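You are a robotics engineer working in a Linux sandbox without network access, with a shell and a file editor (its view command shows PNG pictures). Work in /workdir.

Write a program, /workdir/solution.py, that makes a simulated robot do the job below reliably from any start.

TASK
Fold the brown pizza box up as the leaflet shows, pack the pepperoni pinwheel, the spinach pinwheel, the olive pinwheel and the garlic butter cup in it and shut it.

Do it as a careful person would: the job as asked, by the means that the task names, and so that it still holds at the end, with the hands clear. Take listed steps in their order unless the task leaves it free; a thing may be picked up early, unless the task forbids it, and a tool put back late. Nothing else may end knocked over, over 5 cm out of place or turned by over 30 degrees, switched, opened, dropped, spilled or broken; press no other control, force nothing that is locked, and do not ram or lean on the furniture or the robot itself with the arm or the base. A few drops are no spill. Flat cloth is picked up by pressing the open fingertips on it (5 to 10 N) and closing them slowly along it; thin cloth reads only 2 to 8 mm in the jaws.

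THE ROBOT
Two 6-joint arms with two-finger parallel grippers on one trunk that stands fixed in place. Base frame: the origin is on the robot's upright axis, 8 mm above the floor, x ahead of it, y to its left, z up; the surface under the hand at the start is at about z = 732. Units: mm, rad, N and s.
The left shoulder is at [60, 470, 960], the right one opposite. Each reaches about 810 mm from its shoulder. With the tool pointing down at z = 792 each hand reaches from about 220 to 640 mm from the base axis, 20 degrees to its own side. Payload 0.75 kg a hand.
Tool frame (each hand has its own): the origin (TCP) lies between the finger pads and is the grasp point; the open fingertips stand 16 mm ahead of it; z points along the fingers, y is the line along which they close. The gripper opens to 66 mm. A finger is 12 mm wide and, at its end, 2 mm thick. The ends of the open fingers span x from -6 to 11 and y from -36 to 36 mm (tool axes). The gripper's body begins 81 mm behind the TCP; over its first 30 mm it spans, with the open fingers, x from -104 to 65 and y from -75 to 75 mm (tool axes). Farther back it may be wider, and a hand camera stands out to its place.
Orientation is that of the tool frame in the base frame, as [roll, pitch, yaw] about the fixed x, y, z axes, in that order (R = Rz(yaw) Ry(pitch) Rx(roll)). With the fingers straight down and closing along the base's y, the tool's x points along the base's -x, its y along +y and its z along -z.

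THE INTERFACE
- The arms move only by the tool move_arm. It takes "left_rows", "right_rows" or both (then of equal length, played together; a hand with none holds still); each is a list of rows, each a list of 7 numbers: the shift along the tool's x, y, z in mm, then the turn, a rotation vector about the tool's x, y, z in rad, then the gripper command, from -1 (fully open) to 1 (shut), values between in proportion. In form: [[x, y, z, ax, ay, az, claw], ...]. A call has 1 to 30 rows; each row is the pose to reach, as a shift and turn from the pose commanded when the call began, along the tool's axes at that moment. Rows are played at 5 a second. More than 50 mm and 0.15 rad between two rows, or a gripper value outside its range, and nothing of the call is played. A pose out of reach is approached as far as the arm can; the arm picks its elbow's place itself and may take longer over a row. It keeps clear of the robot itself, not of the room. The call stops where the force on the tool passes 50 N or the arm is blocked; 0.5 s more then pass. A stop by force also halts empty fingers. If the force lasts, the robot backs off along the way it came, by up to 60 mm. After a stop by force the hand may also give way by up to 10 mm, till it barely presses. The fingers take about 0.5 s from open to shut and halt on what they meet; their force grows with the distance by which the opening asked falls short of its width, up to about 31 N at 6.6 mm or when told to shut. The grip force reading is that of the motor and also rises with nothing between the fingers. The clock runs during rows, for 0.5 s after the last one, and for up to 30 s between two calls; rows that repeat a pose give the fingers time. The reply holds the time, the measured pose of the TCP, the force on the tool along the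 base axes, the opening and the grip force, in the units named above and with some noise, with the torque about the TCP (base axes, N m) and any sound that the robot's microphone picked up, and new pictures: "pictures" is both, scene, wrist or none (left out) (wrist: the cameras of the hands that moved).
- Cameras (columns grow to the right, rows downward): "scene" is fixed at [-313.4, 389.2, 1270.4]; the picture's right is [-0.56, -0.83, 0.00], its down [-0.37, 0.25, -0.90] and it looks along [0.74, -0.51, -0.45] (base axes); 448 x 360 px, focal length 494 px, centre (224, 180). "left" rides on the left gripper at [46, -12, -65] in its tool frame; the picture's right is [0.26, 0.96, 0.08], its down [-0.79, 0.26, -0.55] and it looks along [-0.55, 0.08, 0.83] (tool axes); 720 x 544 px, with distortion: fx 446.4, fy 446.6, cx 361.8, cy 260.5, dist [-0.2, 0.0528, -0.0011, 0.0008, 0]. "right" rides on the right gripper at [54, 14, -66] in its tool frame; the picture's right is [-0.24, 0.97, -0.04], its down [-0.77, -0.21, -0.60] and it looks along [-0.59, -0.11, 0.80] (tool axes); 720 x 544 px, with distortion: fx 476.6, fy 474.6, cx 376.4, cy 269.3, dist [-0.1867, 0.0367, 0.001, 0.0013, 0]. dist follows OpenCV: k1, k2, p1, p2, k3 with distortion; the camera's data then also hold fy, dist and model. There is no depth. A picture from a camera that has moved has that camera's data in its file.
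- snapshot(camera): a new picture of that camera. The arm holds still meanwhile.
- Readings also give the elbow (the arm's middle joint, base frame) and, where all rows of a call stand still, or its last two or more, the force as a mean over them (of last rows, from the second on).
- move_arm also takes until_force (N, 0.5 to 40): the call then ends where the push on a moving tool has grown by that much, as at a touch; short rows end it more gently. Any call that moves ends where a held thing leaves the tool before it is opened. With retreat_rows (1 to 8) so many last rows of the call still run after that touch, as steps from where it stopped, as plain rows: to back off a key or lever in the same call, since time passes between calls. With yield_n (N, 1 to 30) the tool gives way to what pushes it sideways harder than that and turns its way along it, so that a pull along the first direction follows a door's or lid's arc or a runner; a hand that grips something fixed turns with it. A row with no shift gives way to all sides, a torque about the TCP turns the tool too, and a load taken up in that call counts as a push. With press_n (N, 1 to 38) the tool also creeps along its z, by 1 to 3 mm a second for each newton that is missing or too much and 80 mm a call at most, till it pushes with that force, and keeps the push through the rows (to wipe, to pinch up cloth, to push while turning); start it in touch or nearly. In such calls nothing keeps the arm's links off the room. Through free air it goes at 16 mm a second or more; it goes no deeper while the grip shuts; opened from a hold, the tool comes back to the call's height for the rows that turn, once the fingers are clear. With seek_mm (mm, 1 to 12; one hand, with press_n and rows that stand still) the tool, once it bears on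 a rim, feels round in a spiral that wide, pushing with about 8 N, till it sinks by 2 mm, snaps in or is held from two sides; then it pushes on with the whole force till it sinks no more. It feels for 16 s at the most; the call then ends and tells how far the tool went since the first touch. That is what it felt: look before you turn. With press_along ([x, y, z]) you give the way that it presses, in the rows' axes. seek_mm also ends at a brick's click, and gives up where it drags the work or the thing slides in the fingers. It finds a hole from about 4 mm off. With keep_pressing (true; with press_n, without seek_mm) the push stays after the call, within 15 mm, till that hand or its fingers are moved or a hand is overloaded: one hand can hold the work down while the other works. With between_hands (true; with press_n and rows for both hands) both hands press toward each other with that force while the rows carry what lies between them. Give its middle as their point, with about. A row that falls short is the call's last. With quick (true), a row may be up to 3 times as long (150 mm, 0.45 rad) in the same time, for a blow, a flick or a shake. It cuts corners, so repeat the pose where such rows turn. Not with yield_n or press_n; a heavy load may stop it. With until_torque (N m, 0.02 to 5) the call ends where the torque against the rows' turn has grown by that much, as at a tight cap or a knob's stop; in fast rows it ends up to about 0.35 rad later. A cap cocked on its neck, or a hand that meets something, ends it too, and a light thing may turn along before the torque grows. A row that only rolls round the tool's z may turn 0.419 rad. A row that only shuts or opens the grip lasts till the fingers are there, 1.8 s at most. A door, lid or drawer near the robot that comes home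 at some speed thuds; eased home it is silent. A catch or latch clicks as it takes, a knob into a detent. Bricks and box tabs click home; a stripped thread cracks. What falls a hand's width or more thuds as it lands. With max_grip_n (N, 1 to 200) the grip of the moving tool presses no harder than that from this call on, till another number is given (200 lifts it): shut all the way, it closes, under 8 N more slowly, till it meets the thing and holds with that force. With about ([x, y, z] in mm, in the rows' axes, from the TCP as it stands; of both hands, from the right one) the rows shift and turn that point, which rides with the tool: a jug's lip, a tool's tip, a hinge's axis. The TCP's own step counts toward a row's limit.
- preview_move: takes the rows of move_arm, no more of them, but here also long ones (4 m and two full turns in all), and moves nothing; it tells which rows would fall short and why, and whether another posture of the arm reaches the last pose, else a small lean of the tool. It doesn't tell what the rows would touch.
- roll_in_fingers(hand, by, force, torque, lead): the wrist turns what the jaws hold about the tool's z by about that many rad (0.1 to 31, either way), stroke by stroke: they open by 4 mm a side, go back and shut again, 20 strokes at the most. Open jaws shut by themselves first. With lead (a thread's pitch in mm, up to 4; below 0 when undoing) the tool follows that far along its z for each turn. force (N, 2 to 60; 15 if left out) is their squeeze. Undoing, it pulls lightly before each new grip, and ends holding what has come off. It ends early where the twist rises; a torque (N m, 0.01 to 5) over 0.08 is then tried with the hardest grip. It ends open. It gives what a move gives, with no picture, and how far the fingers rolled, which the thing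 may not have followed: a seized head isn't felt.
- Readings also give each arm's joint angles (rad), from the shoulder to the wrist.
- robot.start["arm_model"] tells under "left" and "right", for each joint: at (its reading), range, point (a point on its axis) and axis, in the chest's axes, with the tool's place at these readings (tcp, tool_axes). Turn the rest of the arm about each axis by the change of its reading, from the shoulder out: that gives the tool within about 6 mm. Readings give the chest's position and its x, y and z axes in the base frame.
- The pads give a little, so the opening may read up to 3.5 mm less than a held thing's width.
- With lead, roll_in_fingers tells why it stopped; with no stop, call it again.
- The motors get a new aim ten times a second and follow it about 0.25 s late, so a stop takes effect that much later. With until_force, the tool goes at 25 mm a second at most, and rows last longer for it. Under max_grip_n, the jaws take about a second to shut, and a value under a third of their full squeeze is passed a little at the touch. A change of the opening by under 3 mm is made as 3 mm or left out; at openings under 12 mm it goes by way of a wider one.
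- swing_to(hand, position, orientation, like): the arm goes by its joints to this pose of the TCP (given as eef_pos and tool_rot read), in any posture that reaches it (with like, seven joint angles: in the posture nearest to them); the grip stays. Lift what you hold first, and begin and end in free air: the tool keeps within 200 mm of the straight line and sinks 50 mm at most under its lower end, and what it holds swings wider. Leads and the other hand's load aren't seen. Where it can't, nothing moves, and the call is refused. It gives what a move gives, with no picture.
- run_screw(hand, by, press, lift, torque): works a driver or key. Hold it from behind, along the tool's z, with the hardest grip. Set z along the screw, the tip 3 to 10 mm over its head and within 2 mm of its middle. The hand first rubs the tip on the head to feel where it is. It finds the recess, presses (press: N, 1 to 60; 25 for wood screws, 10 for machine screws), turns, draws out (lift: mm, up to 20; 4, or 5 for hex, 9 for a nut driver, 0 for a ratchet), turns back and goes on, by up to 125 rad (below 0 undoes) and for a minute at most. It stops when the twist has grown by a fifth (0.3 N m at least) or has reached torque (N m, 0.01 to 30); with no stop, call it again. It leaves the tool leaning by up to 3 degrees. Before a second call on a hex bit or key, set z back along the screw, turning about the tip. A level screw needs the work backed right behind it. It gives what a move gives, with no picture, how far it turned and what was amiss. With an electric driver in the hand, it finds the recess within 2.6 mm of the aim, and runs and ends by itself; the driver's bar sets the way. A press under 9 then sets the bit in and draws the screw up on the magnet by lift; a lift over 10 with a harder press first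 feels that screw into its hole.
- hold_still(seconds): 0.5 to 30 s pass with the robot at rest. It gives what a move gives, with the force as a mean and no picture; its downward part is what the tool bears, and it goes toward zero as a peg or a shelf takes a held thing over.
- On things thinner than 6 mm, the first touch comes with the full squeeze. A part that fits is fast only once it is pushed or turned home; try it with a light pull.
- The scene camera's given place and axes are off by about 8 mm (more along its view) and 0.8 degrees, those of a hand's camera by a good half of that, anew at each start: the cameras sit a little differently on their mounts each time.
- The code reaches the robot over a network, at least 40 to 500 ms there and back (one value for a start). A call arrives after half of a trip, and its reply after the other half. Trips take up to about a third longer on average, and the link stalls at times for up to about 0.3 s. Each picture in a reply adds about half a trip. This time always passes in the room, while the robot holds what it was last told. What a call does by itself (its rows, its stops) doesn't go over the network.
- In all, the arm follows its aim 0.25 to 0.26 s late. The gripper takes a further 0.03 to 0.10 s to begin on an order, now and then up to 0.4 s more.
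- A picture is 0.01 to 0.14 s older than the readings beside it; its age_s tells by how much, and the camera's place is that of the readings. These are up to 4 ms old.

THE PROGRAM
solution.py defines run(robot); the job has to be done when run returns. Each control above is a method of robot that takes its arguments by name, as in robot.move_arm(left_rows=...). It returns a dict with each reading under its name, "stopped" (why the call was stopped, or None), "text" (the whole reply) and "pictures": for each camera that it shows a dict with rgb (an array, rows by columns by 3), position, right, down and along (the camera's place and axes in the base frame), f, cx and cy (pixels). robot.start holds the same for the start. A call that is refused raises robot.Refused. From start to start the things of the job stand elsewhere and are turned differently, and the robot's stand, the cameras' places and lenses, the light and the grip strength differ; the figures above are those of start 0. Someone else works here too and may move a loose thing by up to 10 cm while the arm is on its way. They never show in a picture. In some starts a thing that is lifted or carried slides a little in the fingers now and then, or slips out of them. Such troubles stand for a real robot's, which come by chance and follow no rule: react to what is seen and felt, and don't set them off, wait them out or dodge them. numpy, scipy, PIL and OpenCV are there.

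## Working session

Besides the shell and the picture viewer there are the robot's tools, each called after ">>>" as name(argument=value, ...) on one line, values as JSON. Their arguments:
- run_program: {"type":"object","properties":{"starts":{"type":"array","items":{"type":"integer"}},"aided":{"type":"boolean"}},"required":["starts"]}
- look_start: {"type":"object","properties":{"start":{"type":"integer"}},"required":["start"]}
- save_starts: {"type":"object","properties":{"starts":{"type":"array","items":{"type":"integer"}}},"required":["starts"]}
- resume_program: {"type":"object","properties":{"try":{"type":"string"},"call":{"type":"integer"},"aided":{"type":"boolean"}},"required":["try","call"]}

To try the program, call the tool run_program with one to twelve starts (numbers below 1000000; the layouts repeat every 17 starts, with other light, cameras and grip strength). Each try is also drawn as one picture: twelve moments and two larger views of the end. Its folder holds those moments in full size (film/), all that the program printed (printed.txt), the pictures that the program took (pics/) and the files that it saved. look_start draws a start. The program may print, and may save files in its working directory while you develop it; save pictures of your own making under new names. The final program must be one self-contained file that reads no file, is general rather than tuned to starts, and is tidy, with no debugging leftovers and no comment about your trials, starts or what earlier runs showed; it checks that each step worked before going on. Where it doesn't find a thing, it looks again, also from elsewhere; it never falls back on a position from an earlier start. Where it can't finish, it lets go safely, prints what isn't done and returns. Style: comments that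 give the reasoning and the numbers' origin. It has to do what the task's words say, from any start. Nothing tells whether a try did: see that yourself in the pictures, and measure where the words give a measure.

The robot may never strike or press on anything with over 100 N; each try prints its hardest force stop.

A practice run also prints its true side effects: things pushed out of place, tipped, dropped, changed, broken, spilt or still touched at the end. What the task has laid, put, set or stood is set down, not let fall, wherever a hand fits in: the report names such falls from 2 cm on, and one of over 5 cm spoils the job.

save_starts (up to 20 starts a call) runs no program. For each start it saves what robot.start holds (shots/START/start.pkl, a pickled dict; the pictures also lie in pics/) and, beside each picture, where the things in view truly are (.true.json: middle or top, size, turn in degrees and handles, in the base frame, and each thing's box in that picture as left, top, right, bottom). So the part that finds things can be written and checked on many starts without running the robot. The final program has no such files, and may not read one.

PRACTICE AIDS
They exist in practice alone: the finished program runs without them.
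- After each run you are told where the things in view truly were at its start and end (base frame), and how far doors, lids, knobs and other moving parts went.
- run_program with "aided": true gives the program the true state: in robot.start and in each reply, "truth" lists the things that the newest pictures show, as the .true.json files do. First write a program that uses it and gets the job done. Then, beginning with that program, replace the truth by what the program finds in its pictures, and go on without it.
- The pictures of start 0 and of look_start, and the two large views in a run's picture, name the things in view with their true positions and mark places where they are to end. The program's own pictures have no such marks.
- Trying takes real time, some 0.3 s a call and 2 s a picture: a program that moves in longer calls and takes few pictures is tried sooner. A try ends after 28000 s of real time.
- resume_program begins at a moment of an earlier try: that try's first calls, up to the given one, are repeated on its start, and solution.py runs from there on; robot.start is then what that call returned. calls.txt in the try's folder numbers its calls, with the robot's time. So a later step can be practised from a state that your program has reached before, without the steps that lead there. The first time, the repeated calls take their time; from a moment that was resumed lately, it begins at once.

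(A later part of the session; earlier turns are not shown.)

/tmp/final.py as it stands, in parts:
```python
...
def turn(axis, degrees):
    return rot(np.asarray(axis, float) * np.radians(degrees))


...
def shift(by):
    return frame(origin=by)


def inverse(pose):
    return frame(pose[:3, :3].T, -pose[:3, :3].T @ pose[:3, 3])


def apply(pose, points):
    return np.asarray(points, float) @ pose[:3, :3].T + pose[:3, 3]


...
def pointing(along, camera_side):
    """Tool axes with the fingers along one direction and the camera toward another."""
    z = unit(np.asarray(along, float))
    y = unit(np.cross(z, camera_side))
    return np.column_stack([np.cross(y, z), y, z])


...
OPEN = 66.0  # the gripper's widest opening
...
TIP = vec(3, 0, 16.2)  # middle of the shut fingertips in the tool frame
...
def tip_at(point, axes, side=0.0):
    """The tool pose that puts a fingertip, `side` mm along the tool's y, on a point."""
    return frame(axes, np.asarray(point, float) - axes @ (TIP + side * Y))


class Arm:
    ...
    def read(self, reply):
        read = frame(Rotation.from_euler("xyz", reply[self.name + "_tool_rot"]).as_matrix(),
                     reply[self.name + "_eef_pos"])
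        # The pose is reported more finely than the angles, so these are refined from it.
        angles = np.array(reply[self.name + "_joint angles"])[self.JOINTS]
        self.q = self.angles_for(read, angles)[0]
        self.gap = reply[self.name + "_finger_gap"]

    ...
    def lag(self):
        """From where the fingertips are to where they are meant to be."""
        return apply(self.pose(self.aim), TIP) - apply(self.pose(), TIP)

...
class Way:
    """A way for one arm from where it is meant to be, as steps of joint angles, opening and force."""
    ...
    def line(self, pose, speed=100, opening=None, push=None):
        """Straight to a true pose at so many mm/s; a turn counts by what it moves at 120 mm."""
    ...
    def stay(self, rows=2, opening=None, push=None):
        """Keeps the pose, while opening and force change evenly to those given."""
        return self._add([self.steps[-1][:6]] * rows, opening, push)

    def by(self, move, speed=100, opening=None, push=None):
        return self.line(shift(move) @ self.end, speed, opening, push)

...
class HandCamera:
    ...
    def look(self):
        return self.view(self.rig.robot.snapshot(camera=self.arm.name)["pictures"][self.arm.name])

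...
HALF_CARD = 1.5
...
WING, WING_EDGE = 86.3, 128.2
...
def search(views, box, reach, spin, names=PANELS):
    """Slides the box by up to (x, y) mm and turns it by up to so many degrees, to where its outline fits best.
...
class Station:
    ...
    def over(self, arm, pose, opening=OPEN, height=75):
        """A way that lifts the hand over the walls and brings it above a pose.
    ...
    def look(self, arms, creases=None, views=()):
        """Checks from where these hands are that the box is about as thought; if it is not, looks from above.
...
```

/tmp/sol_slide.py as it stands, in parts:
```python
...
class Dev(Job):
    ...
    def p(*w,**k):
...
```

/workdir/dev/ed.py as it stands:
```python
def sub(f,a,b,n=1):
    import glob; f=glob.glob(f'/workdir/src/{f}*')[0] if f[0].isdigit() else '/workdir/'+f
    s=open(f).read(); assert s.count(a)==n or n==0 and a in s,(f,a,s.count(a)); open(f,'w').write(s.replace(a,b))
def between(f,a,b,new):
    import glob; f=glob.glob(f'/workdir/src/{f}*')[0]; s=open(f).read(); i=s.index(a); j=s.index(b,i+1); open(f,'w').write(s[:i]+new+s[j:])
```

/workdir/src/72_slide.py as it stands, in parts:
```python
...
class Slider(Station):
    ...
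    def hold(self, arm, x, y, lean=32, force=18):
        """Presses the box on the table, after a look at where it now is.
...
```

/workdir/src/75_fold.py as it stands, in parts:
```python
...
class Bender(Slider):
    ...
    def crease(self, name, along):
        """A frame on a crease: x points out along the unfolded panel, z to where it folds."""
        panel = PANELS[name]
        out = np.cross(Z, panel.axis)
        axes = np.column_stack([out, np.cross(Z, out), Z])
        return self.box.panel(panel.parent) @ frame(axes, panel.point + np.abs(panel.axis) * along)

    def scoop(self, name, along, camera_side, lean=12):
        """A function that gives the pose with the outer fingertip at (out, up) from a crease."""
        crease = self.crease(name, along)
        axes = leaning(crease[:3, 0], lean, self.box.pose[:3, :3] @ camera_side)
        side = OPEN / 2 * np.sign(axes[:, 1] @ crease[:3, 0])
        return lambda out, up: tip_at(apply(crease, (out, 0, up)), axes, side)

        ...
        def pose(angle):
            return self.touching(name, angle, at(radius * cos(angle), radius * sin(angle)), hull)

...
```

```bash
cd /workdir
cat > dev/t_prise.py <<'EOF'
import glob,re,sys
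for d in sorted(sum((glob.glob('/workdir/runs/'+a) for a in sys.argv[1:]),[])):
    L=open(d+'/printed.txt').read().split('\n'); o=[]; step=''; n=0; prev=''
    P=[l for l in L if l.startswith('STEP') or ' P ' in l]
    for i,l in enumerate(P):
        if l.startswith('STEP'): step=l.split()[1]; n=0
        if 'P prise_up' in l and i+3<len(P) and 'walk_under' in P[i+3]:
            k=dict(fside='fS',nside='nS',fwing='fW',nwing='nW',flap='flap').get(step)
            if not k: continue
            dz=[float(re.search(r'd\[(.*?)\]',P[i+j])[1].split()[2]) for j in (1,2,3)]
            a=[int((re.findall(' '+k+r'[=?](-?\d+)',P[i+j]) or [0])[0]) for j in (2,3)]
            n+=1
            if n<3: o.append(f'{k if n==1 else ""} {dz[0]:.1f}/{dz[1]-dz[0]+3.7:.1f}>{a[0]},{a[1]}'+('X' if a[1]<2 else ''))
            else: o[-1]+='X' if a[1]<2 else '.'
    print(d[-12:].replace('_start','_'),'|'.join(o))
EOF
python3 dev/t_prise.py '069*' '074*' '075*'
```

```text
069_123 fS -0.1/4.7>5,4|nS -0.6/2.1>2,5
069_125 fS -2.4/6.4>7,6|nS -1.0/1.9>2,3|fW -2.6/7.0>9,8|nW -1.5/2.8>4,5|flap -2.1/3.4>6,8
069_130 fS -0.5/3.1>3,3|nS -0.7/2.0>2,4|fW -2.2/2.4>2,3|nW -1.4/1.3>1,4|flap -1.9/3.2>5,8
069_134 
069_135 fS 1.2/3.0>4,4|nS -0.3/1.0>2,3|fW 0.1/4.1>6,5|nW -0.5/1.6>3,4|flap -0.1/0.4>3,7
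074_123 fS -0.1/5.3>5,4|nS -0.7/2.8>2,5|fW -3.4/7.3>9,7|nW -1.3/2.4>3,5|flap -3.1/3.4>5,10
074_137 fS -3.6/7.7>8,8|nS -2.2/2.8>4,4
074_141 fS -1.4/5.5>5,4|nS -1.1/1.8>2,3|fW -0.4/4.6>6,4|nW -0.6/2.3>3,5|flap -0.2/1.2>4,7
074_143 fS -1.5/4.9>5,6|nS -2.6/2.9>3,5|fW -0.3/4.0>5,2| -0.4/3.4>4,4|nW -1.6/3.7>5,5|flap -0.5/1.7>3,7
074_147 fS -0.7/4.5>4,0X| -0.9/3.3>0,0X.|nS -0.9/1.9>2,3|fW -2.2/4.2>5,5|nW -1.5/2.5>3,4| -1.6/2.2>3,5.|flap -2.2/2.2>3,8
074_149 fS -0.7/4.5>5,5|nS -1.8/2.4>2,3|fW 1.2/2.8>3,4|nW -0.8/1.4>1,3|flap 0.5/-0.7>0,4
074_150 fS -3.2/7.3>8,8|nS -3.4/3.6>4,5|fW 0.3/3.8>4,5|nW -0.5/1.2>2,4|flap 0.2/0.7>2,5
074_151 fS -2.0/6.0>6,6|nS -2.3/3.2>3,4|fW -3.3/5.9>7,6|nW -2.6/1.8>2,4|flap -3.5/2.1>3,9
075_136 fS -2.4/5.7>6,7|nS -0.9/2.2>3,4|fW -1.4/4.7>6,4|nW -0.6/2.2>3,5|flap -1.1/4.1>6,7
075_137 fS -3.6/7.3>8,8|nS -2.4/2.4>3,3
075_138 fS -1.8/6.0>6,4|nS -1.1/2.8>3,4|fW 0.7/3.7>5,3|nW -0.1/2.8>4,4| -0.0/1.4>2,4........|flap 0.6/2.1>4,6
075_139 fS -3.0/6.3>6,7|nS -2.1/3.0>3,4|fW 1.2/3.1>3,4|nW -0.1/1.3>1,3|flap 1.0/0.9>2,4
075_140 fS -0.5/5.1>5,0X| -0.4/6.4>7,4|nS -1.4/3.7>4,5|fW -4.1/7.2>8,0X| -4.0/5.3>5,0XXXXXXXXXXXXXXXXXXXXXXXXXX
075_142 fS -3.2/7.3>7,7|nS -1.8/2.0>1,4|fW -2.7/7.0>9,8|nW -1.2/1.4>2,5|flap -2.0/1.0>3,8
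075_144 fS -2.8/6.6>6,5|nS -2.6/3.4>4,4|fW -1.2/3.6>3,4|nW -1.0/1.3>2,4|flap -0.9/1.8>3,6
075_164 fS -0.8/5.7>6,5|nS -0.8/2.4>2,3
```

```bash
cd /workdir && cat dev/dbg.py | head -60; ./lg 075_138 'STEP nwing' 'TROUBLE' 180 | sed -n 12,30p
```

```text
import pickle, zlib
np.set_printoptions(precision=1, suppress=True, linewidth=200)
TN={'left side':'far side','right side':'near side','left front ear':'far front ear','right front ear':'near front ear','left back ear':'far back ear','right back ear':'near back ear','front wall':'front','wall top':'top','inner wall':'inner','back wall':'back','lid':'lid','left lid wing':'far wing','right lid wing':'near wing','lid flap':'flap'}
AB={'far side':'fS','near side':'nS','far front ear':'fFE','near front ear':'nFE','far back ear':'fBE','near back ear':'nBE','far wing':'fW','near wing':'nW'}
def true_box(truth, prev=None):
    T={t['name']:t for t in truth}; ang=dict(prev.angles) if prev else dict.fromkeys(PANELS,0.)
    for a,b in TN.items():
        if 'brown pizza box '+a in T: ang[b]=T['brown pizza box '+a]['now']
    if 'brown pizza box' in T:
        b=T['brown pizza box']; pose=frame(turn(Z,b['yaw']-180),b['centre']); tilt=b['tilt']
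    else: pose=prev.pose if prev else np.eye(4); tilt=-1
    if tilt==0:
        b0=Box(np.eye(4),ang); P=[np.zeros(3)]; Q=[b['centre']]
        for a,n in TN.items():
            t=T.get('brown pizza box '+a)
            if t and PANELS[n].parent=='floor': P.append(PANELS[n].point); Q.append(t['pivot'])
            elif t and n in('top','inner','lid','flap') and abs(ang['front' if n in('top','inner') else 'back'])<1: P.append(apply(b0.panel(n),PANELS[n].point)); Q.append(t['pivot'])
        r=least_squares(lambda x:np.r_[(apply(pose@nudge(np.r_[x[:3],0,0,x[3]]),P)-Q).ravel(),x[3]*.06],np.zeros(4)).x; pose=pose@nudge(np.r_[r[:3],0,0,r[3]])
    B=Box(pose,ang); B.tilt=tilt; B.seen=[b for a,b in TN.items() if 'brown pizza box '+a in T]
    return B
class Spy:
    """Wraps the robot: logs every reply, keeps the truth."""
    def __init__(s, robot):
        s.r=robot; s.start=robot.start; s.Refused=robot.Refused; s.n=0; s.log=[]; s.tb=None; s.T={}; s.last=robot.start; s.note('start',{},robot.start); s.n=0
    def note(s,name,kw,o):
        s.n+=1
        if o.get('truth'): s.tb=true_box(o['truth'],s.tb); s.truth=o['truth']; s.T.update({t['name']:t for t in s.truth})
        if 'clock' in o: s.last=o
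        odd=[l for l in o['text'].split('\n') if not l.startswith(('left_','right_','chest','clock','left joints','right joints','taken','pictures','stops so far'))]
        if odd: print('   #',s.n+BASE,odd)
    def __getattr__(s,name):
        def f(**kw):
            o=getattr(s.r,name)(**kw); s.note(name,kw,o); return o
        return f
    def say(s,tag=''):
        b=s.tb
        if b is None: print(f'[{s.n+BASE} {s.last["clock"]:.0f}s] {tag}'); return
        print(f'[{s.n+BASE} {s.last["clock"]:.0f}s] {tag} |',*b.pose[:3,3].round().astype(int),'yaw %.0f'%np.degrees(rotvec(b.pose[:3,:3])[2]),f'tilt {b.tilt}' if b.tilt else '',' '.join(f'{AB.get(k,k)}{"=" if k in b.seen else "?"}{v:.0f}' for k,v in b.angles.items() if abs(v)>.7))
[593 1758s] P hold:1120 l[16 -191 1] d[0.7 0.9 -3] F[-0 -2 26] g65.7/0.0
[595 1769s] P prise_up:1208 r[-95 -261 73] d[0.6 0.6 -0.4] F[0 2 2] g66.0/0.1
[596] L prise_up:1209 n47 0.98 e[2 -1.8 -0.4] nBE:99/92
[597 1773s] P walk_under:1237 r[-104 -277 4] d[0.7 -2.5 -0.1] F[-0 -2 16] g65.9/0.0 | 383 170 734 yaw 9
[598 1778s] P walk_under:1240 r[-95 -279 7] d[3.2 -4 -1] F[-12 -6 -5] g66.0/0.4 l[15 -189 1] d[0.2 0.8 -2.8] F[5 7 21] g66.0/1.5 | 381 169 734 yaw 10 nW=4
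[599 1784s] P walk_under:1241 r[-92 -270 10] d[4.2 -5.5 -2] F[-6 0 -5] g66.0/0.3 | 380 169 734 yaw 11
[600 1789s] P walk_under:1249 r[-75 -269 42] d[6.9 -4.8 1.8] F[-2 -1 -4] g66.0/0.1 l[15 -189 1] d[0.4 0.5 -2.9] F[5 0 23] g66.0/1.2 | 379 169 733 yaw 11
[602 1794s] P raise_panel:1304 r[-107 -264 41] d[1.4 -0.1 1.6] F[4 5 -3] g66.0/0.1
[603] L raise_panel:1311 n47 0.99 e[1.5 -1.3 -0.2] nBE:99/92 nW:-2/0
[604 1798s] P prise_up:1208 r[-95 -263 74] d[1 -0.7 0] F[-4 -6 2] g66.0/0.1
[605] L prise_up:1209 n46 0.99 e[1.9 -1.6 -0.3] nBE:99/92
[606 1802s] P walk_under:1237 r[-103 -276 4] d[1.9 -1.6 -0] F[1 -0 15] g65.5/0.2
[607 1806s] P walk_under:1240 r[-94 -280 5] d[3.5 -4.8 -2.3] F[-14 -8 -6] g66.0/0.0 l[12 -190 1] d[-0 -0.3 -2.4] F[7 8 23] g66.0/1.1 | 376 167 733 yaw 13 nW=2
[608 1813s] P walk_under:1241 r[-92 -270 9] d[4.1 -6.2 -2.5] F[-10 -2 -6] g66.0/0.2 | 375 167 733 yaw 13 nW=4
[609 1818s] P walk_under:1249 r[-74 -269 41] d[7.8 -4.8 1.2] F[-2 -2 -3] g66.0/0.1 l[12 -190 1] d[0.3 -0.6 -2.3] F[4 1 20] g66.0/1.2 | 374 166 733 yaw 14 nW=3
[611 1824s] P raise_panel:1304 r[-107 -264 41] d[1.6 -0.3 1.5] F[4 5 -3] g66.0/0.0
[612] L raise_panel:1311 n47 0.97 e[0.9 -1.5 -0.2] nBE:99/92 nW:0/3
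[613 1827s] P prise_up:1208 r[-95 -263 74] d[1 -0.9 0] F[-4 -6 0] g66.0/0.0
[614] L prise_up:1209 n46 0.95 e[0.2 -1.5 -0.1] nBE:99/92
```

```bash
cd /workdir && cp dev/exp.py dev/exp_old.py && cat > dev/exp.py <<'EOF'
def pr(j):
    name,length,camera_side,arm,holder='far wing',WING_EDGE-WING,Y,j.right,j.left
    j.hold(j.left,-25,-192,lean=26)
    for force,lift,t0,reref,split in ((13.5,3.7,0,0,1),(13.5,3.5,0,1,1),(9,3.5,0,1,1),(6,3.5,0,1,1),(9,3.5,-8,1,1),(9,3.5,0,1,0),(13.5,3.5,0,1,0),(9,2,-8,1,0),(6,3.5,-8,1,0)):
        j.rig.play(j.over(arm,j.scoop(name,-262,camera_side)(length,0))); j.look([arm]); crease=j.crease(name,-262)
        axes,outward,aside=crease[:3,:3],crease[:3,0],j.box.pose[:3,:3]@camera_side
        def at(angle,lean,tilt,yaw,off=0*X):
            slopes=np.tan(np.radians((lean,tilt,yaw))); tool=pointing(slopes[1]*aside-slopes[0]*outward-Z,aside-slopes[2]*outward)
            edge=apply(crease,turn(-Y,angle)@(length,0,-HALF_CARD)+off)
            return tip_at(edge-5*tool[:,0],tool,OPEN/2*np.sign(tool[:,1]@outward))
        brace=lambda n:Way(holder).stay(3).stay(5,push=holder.push*Z+n*outward)
        c0=crease.copy(); o=[]
        def play(*w):
            j.rig.play(*w); p=arm.pose(); P=apply(inverse(c0)@p,TIP+5*X+OPEN/2*np.sign(p[:3,1]@outward)*Y)-(length,0,-HALF_CARD)
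            o.append(f"{P} {j.spy.tb.angles[name]:.1f}d {np.array(j.rig.reply['right_force'])@outward:.0f}N".replace('  ',' '))
        corner,stepped,under=(10,t0,14),(10,15,14),(16,15,-5)
        beside=at(0,*corner,(7,0,14)); play(j.over(arm,beside).line(beside).line(at(0,*corner,7*X),30).stay(2,push=-8*Z))
        if reref: crease=shift(-arm.lag[2]*Z)@crease
        way=Way(arm).line(at(0,*corner),15).stay(5,push=axes@(-force,0,-8))
        if split: play(way,brace(force-3)); way=Way(arm)
        way.line(at(0,*corner,Z),1,push=-force*outward)
        play(way.line(at(0,*corner,lift*Z),5,push=axes@(-force,0,1)),brace(force-3))
        if split:
            if force>13: j.spy.snapshot(camera='right')
            for c in ((10,7,14),stepped,(12,15,8),(14,15,2),under):
                play(Way(arm).line(at(0,*c,(lift+.5)*Z),15))
                if arm.lag@outward>9: break
        else: play(Way(arm).line(at(0,*stepped,(lift+.3)*Z),15).stay(2).line(at(0,*under,(lift+.8)*Z),15))
        print('EXP',force,lift,t0,reref,split,'|',' | '.join(o))
        j.rig.play(Way(arm).stay(2,push=0*Z).by(10*Z*(arm.lag@outward>9)+12*outward,30).by(20*Z),brace(0))
EOF
./mk pr 075_140 back -n
```

```text
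resume runs/075_start140 498
```

>>> resume_program(try="075_start140", call=498, aided=true)

```text
start 140: the program ran to its end; ended at 1536 s after 89 calls; force stops 0; side effects: side order lid is still touched; picture: runs/076_start140/film.png
truly, at the start (base frame, mm): brown pizza box middle [421.0, -136.0, 745.0], turned -170.0 degrees; pepperoni pinwheel middle [293.0, 83.0, 753.0], turned 144.0 degrees; brown pizza box inside top [421.0, -138.0, 747.0], turned -170.0 degrees; spinach pinwheel middle [373.0, 191.0, 753.0], turned 77.0 degrees; olive pinwheel middle [643.0, 177.0, 753.0], turned -59.0 degrees; garlic butter cup middle [454.0, 172.0, 754.0], turned -47.0 degrees; brown pizza box right side middle [306.0, -156.0, 745.0], turned to 0.0 degrees (shut 90.0, open 0.0); brown pizza box right front ear middle [285.0, -35.0, 745.0], turned to -0.0 degrees (shut 90.0, open 0.0); brown pizza box front wall middle [401.0, -16.0, 745.0], turned to -0.0 degrees (shut 90.0, open 0.0); brown pizza box wall top middle [396.0, 13.0, 745.0], turned to -0.0 degrees (shut 90.0, open 0.0); brown pizza box inner wall middle [391.0, 41.0, 745.0], turned to 0.0 degrees (shut 90.0, open 0.0); brown pizza box right back ear middle [326.0, -276.0, 745.0], turned to 0.0 degrees (shut 90.0, open 0.0); brown pizza box back wall middle [442.0, -257.0, 745.0], turned to -0.0 degrees (shut 90.0, open 0.0); brown pizza box left side middle [537.0, -117.0, 745.0], turned to 0.0 degrees (shut 90.0, open 0.0); brown pizza box left front ear middle [516.0, 4.0, 745.0], turned to -0.0 degrees (shut 90.0, open 0.0); brown pizza box left back ear middle [557.0, -237.0, 745.0], turned to 0.0 degrees (shut 90.0, open 0.0)
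truly, at the end (base frame, mm): brown pizza box middle [374.0, 127.0, 745.0], turned 175.0 degrees; brown pizza box inside top [374.0, 125.0, 747.0], turned 175.0 degrees; brown pizza box left lid wing middle [458.0, -124.0, 746.0], turned to 1.2 degrees (shut 90.0, open 0.0); brown pizza box lid middle [352.0, -111.0, 745.0], turned to 0.0 degrees (shut 90.0, open 0.0); brown pizza box back wall middle [363.0, 5.0, 745.0], turned to -0.0 degrees (shut 90.0, open 0.0); brown pizza box right back ear middle [303.0, 42.0, 771.0], turned to 94.0 degrees (shut 90.0, open 0.0); brown pizza box right lid wing middle [245.0, -105.0, 745.0], turned to 0.2 degrees (shut 90.0, open 0.0); brown pizza box left back ear middle [428.0, 30.0, 771.0], turned to 92.8 degrees (shut 90.0, open 0.0); brown pizza box lid flap middle [342.0, -223.0, 746.0], turned to 1.2 degrees (shut 90.0, open 0.0); brown pizza box right side middle [283.0, 135.0, 771.0], turned to 89.4 degrees (shut 90.0, open 0.0); brown pizza box left side middle [465.0, 119.0, 771.0], turned to 89.4 degrees (shut 90.0, open 0.0); pizza box leaflet middle [705.0, -113.0, 876.0], turned -81.0 degrees; brown pizza box wall top middle [382.0, 220.0, 796.0], turned to 92.1 degrees (shut 90.0, open 0.0); brown pizza box front wall middle [383.0, 224.0, 771.0], turned to 89.5 degrees (shut 90.0, open 0.0)
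truly, parts that move: brown pizza box right side turns from 90 (shut) to 0 (open) degrees: 0 at the start, 0 to 145.8 on the way, 89.4 at the end; brown pizza box right front ear turns from 90 (shut) to 0 (open) degrees: -0 at the start, -26.5 to 149.9 on the way, 89.6 at the end; brown pizza box front wall turns from 90 (shut) to 0 (open) degrees: -0 at the start, -0 to 90.6 on the way, 89.5 at the end; brown pizza box wall top turns from 90 (shut) to 0 (open) degrees: -0 at the start, -0.1 to 97.5 on the way, 92.1 at the end; brown pizza box inner wall turns from 90 (shut) to 0 (open) degrees: 0 at the start, -0.1 to 108.2 on the way, 87 at the end; brown pizza box right back ear turns from 90 (shut) to 0 (open) degrees: 0 at the start, -26.4 to 159.5 on the way, 94 at the end; brown pizza box back wall turns from 90 (shut) to 0 (open) degrees: -0 at the start, -0 to 90.6 on the way, -0 at the end; brown pizza box left side turns from 90 (shut) to 0 (open) degrees: 0 at the start, 0 to 144.6 on the way, 89.4 at the end
```

```bash
cd /workdir && grep -E 'EXP|CRASH|Error' runs/076*/printed.txt | sed 's/  */ /g; s/\[ /[/g; s/ \]/]/g'
```

```text
EXP 13.5 3.7 0 0 1 | [4.8 -1.4 -4.3] 0.0d 0N | [-0.5 -2. -3.6] 0.0d 25N | [-3.5 -4.2 1.5] 7.0d 13N | [-19.9 12.3 0.8] 0.0d 8N
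EXP 13.5 3.5 0 1 1 | [6.1 -0.9 -4.4] 0.0d 4N | [-0.1 -0.3 -3.6] 0.0d 18N | [-2.3 -2.5 -0.7] 3.7d 15N | [-2. -1.7 -0.6] 3.6d 20N | [-1.8 -1.6 0.4] 4.9d 18N | [-2. -1.5 -0.9] 3.5d 6N | [-2.1 -1.4 -1.] 3.3d 6N | [-1.4 -1.2 -1.2] 3.3d 6N
EXP 9 3.5 0 1 1 | [6.1 -1.6 -4.3] 1.2d 1N | [0.1 -0. -3.7] 1.1d 18N | [-0.6 -1.3 0.4] 6.2d 15N | [-0.4 -1. -0.4] 5.8d 16N | [-0.1 -0.9 0.5] 6.8d 17N | [-0.5 -1. -1.1] 4.9d 2N | [-0.6 -0.8 -0.8] 4.9d 4N | [-0. -0.8 -0.8] 5.4d 3N
EXP 6 3.5 0 1 1 | [6.2 -0.8 -4.4] 1.2d 1N | [0.5 -0.7 -3.8] 1.2d 10N | [-0.4 -1.3 -1.1] 4.4d 13N | [-0.1 -0.8 -0.7] 5.0d 13N | [0.3 -1. -0.4] 5.7d 13N | [0.1 -0.8 -1.2] 4.7d -0N | [-0.2 -0.8 -0.8] 4.7d 0N | [0.4 -0.9 -0.6] 5.5d -0N
EXP 9 3.5 -8 1 1 | [5.4 0.4 -4.5] 1.2d 1N | [-0.2 1.1 -4.1] 1.1d 14N | [-0.6 0.3 -0.2] 6.0d 14N | [-0. 0.6 0.5] 7.2d 17N | [-0.3 0.8 0.7] 7.7d 16N | [-0.5 0.9 -0.] 6.7d 5N | [-0.4 0.4 -1.] 5.3d 3N | [0.2 0.5 -1.3] 5.3d 6N
EXP 9 3.5 0 1 0 | [5.9 -1.1 -4.1] 1.2d 2N | [-0.7 -1.4 0.1] 5.9d 12N | [-0.1 -1. -0.3] 5.8d 4N
EXP 13.5 3.5 0 1 0 | [5.4 -1.8 -4.1] 1.3d -2N | [-1.8 -2.3 -0.6] 5.0d 19N | [-1.4 -1.6 -1.5] 4.9d 7N
EXP 9 2 -8 1 0 | [5.8 0.2 -4.4] 1.2d 4N | [-1. 0.6 -1.4] 4.4d 13N | [-0.1 1.1 -1.3] 5.2d 4N
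EXP 6 3.5 -8 1 0 | [4.6 0.3 -4.4] 1.1d -1N | [-0.7 -0.6 0.5] 6.6d 6N | [-0.1 0.8 0.2] 6.7d 1N
```

```bash
cd /workdir && python3 - <<'EOF'
exec(open('/workdir/dev/ed.py').read())
s=open('dev/exp.py').read()
i=s.index('    for force,lift'); j=s.index('\n',i)
s=s[:i]+'    for force,lift,t0,reref,split in [(f,l,t,1,0) for l in (6.5,3.5) for f,t in ((7,0),(10,0),(13.5,0),(7,-7),(10,-7),(13.5,-7),(5,-7))]+[(18,3.5,0,1,0),(18,3.5,-7,1,0)]:'+s[j:]
s+='''        j.rig.play(Way(arm).line(at(0,*corner,(-6,0,20))).line(at(0,*corner,(-6,0,3)),30).stay(5,push=-4*Z).stay(2,push=0*Z).by(20*Z))
'''
open('dev/exp.py','w').write(s)
EOF
./mk pr 075_140 back -n
```

```text
resume runs/075_start140 498
```

>>> resume_program(try="075_start140", call=498, aided=true)

```text
start 140: the program ran to its end; ended at 1743 s after 131 calls; force stops 0; side effects: side order lid is still touched; picture: runs/077_start140/film.png
truly, at the start (base frame, mm): brown pizza box middle [421.0, -136.0, 745.0], turned -170.0 degrees; pepperoni pinwheel middle [293.0, 83.0, 753.0], turned 144.0 degrees; brown pizza box inside top [421.0, -138.0, 747.0], turned -170.0 degrees; spinach pinwheel middle [373.0, 191.0, 753.0], turned 77.0 degrees; olive pinwheel middle [643.0, 177.0, 753.0], turned -59.0 degrees; garlic butter cup middle [454.0, 172.0, 754.0], turned -47.0 degrees; brown pizza box right side middle [306.0, -156.0, 745.0], turned to 0.0 degrees (shut 90.0, open 0.0); brown pizza box right front ear middle [285.0, -35.0, 745.0], turned to -0.0 degrees (shut 90.0, open 0.0); brown pizza box front wall middle [401.0, -16.0, 745.0], turned to -0.0 degrees (shut 90.0, open 0.0); brown pizza box wall top middle [396.0, 13.0, 745.0], turned to -0.0 degrees (shut 90.0, open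 0.0); brown pizza box inner wall middle [391.0, 41.0, 745.0], turned to 0.0 degrees (shut 90.0, open 0.0); brown pizza box right back ear middle [326.0, -276.0, 745.0], turned to 0.0 degrees (shut 90.0, open 0.0); brown pizza box back wall middle [442.0, -257.0, 745.0], turned to -0.0 degrees (shut 90.0, open 0.0); brown pizza box left side middle [537.0, -117.0, 745.0], turned to 0.0 degrees (shut 90.0, open 0.0); brown pizza box left front ear middle [516.0, 4.0, 745.0], turned to -0.0 degrees (shut 90.0, open 0.0); brown pizza box left back ear middle [557.0, -237.0, 745.0], turned to 0.0 degrees (shut 90.0, open 0.0)
truly, at the end (base frame, mm): brown pizza box middle [384.0, 126.0, 745.0], turned 169.0 degrees; brown pizza box inside top [384.0, 124.0, 747.0], turned 169.0 degrees; brown pizza box left lid wing middle [443.0, -133.0, 746.0], turned to 1.2 degrees (shut 90.0, open 0.0); brown pizza box back wall middle [361.0, 6.0, 745.0], turned to -0.0 degrees (shut 90.0, open 0.0); brown pizza box lid middle [338.0, -109.0, 745.0], turned to 0.0 degrees (shut 90.0, open 0.0); brown pizza box left back ear middle [429.0, 24.0, 771.0], turned to 92.7 degrees (shut 90.0, open 0.0); brown pizza box right back ear middle [305.0, 49.0, 771.0], turned to 94.0 degrees (shut 90.0, open 0.0); brown pizza box right lid wing middle [233.0, -92.0, 745.0], turned to 0.2 degrees (shut 90.0, open 0.0); brown pizza box lid flap middle [317.0, -219.0, 746.0], turned to 1.1 degrees (shut 90.0, open 0.0); brown pizza box left side middle [474.0, 109.0, 771.0], turned to 89.4 degrees (shut 90.0, open 0.0); brown pizza box right side middle [294.0, 144.0, 771.0], turned to 89.4 degrees (shut 90.0, open 0.0); pizza box leaflet middle [705.0, -113.0, 876.0], turned -81.0 degrees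; brown pizza box wall top middle [402.0, 218.0, 796.0], turned to 92.0 degrees (shut 90.0, open 0.0); brown pizza box front wall middle [403.0, 221.0, 771.0], turned to 89.4 degrees (shut 90.0, open 0.0)
truly, parts that move: brown pizza box right side turns from 90 (shut) to 0 (open) degrees: 0 at the start, 0 to 89.5 on the way, 89.4 at the end; brown pizza box right front ear turns from 90 (shut) to 0 (open) degrees: -0 at the start, -0 to -0 on the way, -0 at the end; brown pizza box front wall turns from 90 (shut) to 0 (open) degrees: -0 at the start, -0 to 89.5 on the way, 89.4 at the end; brown pizza box wall top turns from 90 (shut) to 0 (open) degrees: -0 at the start, -0 to 92.2 on the way, 92 at the end; brown pizza box inner wall turns from 90 (shut) to 0 (open) degrees: 0 at the start, 0 to 87 on the way, 87 at the end; brown pizza box right back ear turns from 90 (shut) to 0 (open) degrees: 0 at the start, 0 to 94.1 on the way, 94 at the end; brown pizza box back wall turns from 90 (shut) to 0 (open) degrees: -0 at the start, -0 to -0 on the way, -0 at the end; brown pizza box left side turns from 90 (shut) to 0 (open) degrees: 0 at the start, 0 to 89.5 on the way, 89.4 at the end
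```

```bash
cd /workdir && grep -E 'EXP|CRASH|Error' runs/077*/printed.txt | sed 's/  */ /g; s/\[ /[/g; s/ \]/]/g'
```

```text
EXP 7 6.5 0 1 0 | [5.7 -0.8 -4.2] 0.0d 4N | [-0.8 -1.5 3.3] 9.4d 9N | [-10.9 6.2 1.8] 0.0d -7N
EXP 10 6.5 0 1 0 | [5.5 -1.9 -4.1] 0.0d -3N | [-0.7 -1.3 3.5] 9.8d 14N | [-14.2 8. 1.5] 0.0d -6N
EXP 13.5 6.5 0 1 0 | [6. -0.1 -4.1] 0.0d -1N | [-2.8 -1.4 2.1] 7.4d 17N | [-18.5 11.3 1.5] -0.0d -5N
EXP 7 6.5 -7 1 0 | [4.3 -1. -4.3] 0.0d -5N | [-1. -0.7 2.7] 9.1d 10N | [-10.2 6. 1.7] 0.0d -3N
EXP 10 6.5 -7 1 0 | [4.8 0.3 -4.5] 0.0d 4N | [-1.1 -1.4 2.8] 9.2d 16N | [-0. -1.1 1.5] 6.9d 6N
EXP 13.5 6.5 -7 1 0 | [4.5 -0.7 -4.5] 0.0d 1N | [-3. -2.3 2.1] 8.1d 15N | [-2.3 -2.1 0.5] 5.9d 7N
EXP 5 6.5 -7 1 0 | [4. -0.5 -4.3] 0.0d -4N | [-8.5 4.9 2.8] 0.7d 5N | [-8.4 3.7 2.1] 0.0d -6N
EXP 7 3.5 0 1 0 | [5.5 -1.2 -3.8] 0.0d -1N | [-0.8 -2.3 0.3] 5.1d 11N | [-8.6 5.9 1.4] -0.0d -6N
EXP 10 3.5 0 1 0 | [4.7 -2.7 -4.1] 0.0d -3N | [-0.8 -2.3 0.4] 5.3d 14N | [0.2 -2. -0.2] 4.7d 6N
EXP 13.5 3.5 0 1 0 | [6.4 -1.6 -4.2] 0.0d 3N | [-2. -2.8 0.1] 4.8d 17N | [-1.1 -2.2 -1.] 3.4d 9N
EXP 7 3.5 -7 1 0 | [4.6 -0.5 -4.4] 0.0d -1N | [-0.6 -1. 0.9] 6.3d 12N | [0.6 -0.7 0.9] 6.0d 3N
EXP 10 3.5 -7 1 0 | [4.2 -0.7 -4.5] 0.0d -0N | [-1.3 -1.7 -0.1] 4.9d 15N | [-0.4 -1.1 -0.9] 4.2d 5N
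EXP 13.5 3.5 -7 1 0 | [5. -1.2 -4.3] 0.0d -3N | [-2. -1.4 0.9] 6.2d 21N | [-1.8 -1.4 -1.2] 3.6d 8N
EXP 5 3.5 -7 1 0 | [5. -0.1 -4.5] 0.0d 1N | [-0.3 -0.6 0.3] 5.5d 10N | [-5.7 3.9 1.4] 0.0d -6N
EXP 18 3.5 0 1 0 | [4.9 -1.4 -4.] 0.0d 2N | [-5.4 -3. -1.8] 1.8d 19N | [-4.9 -1.1 -1.2] 2.8d 11N
EXP 18 3.5 -7 1 0 | [5.5 -0.8 -4.2] 0.0d -0N | [-6.8 -2.9 -2.3] 1.3d 18N | [-6.6 -0. -1.2] 2.8d 12N
```

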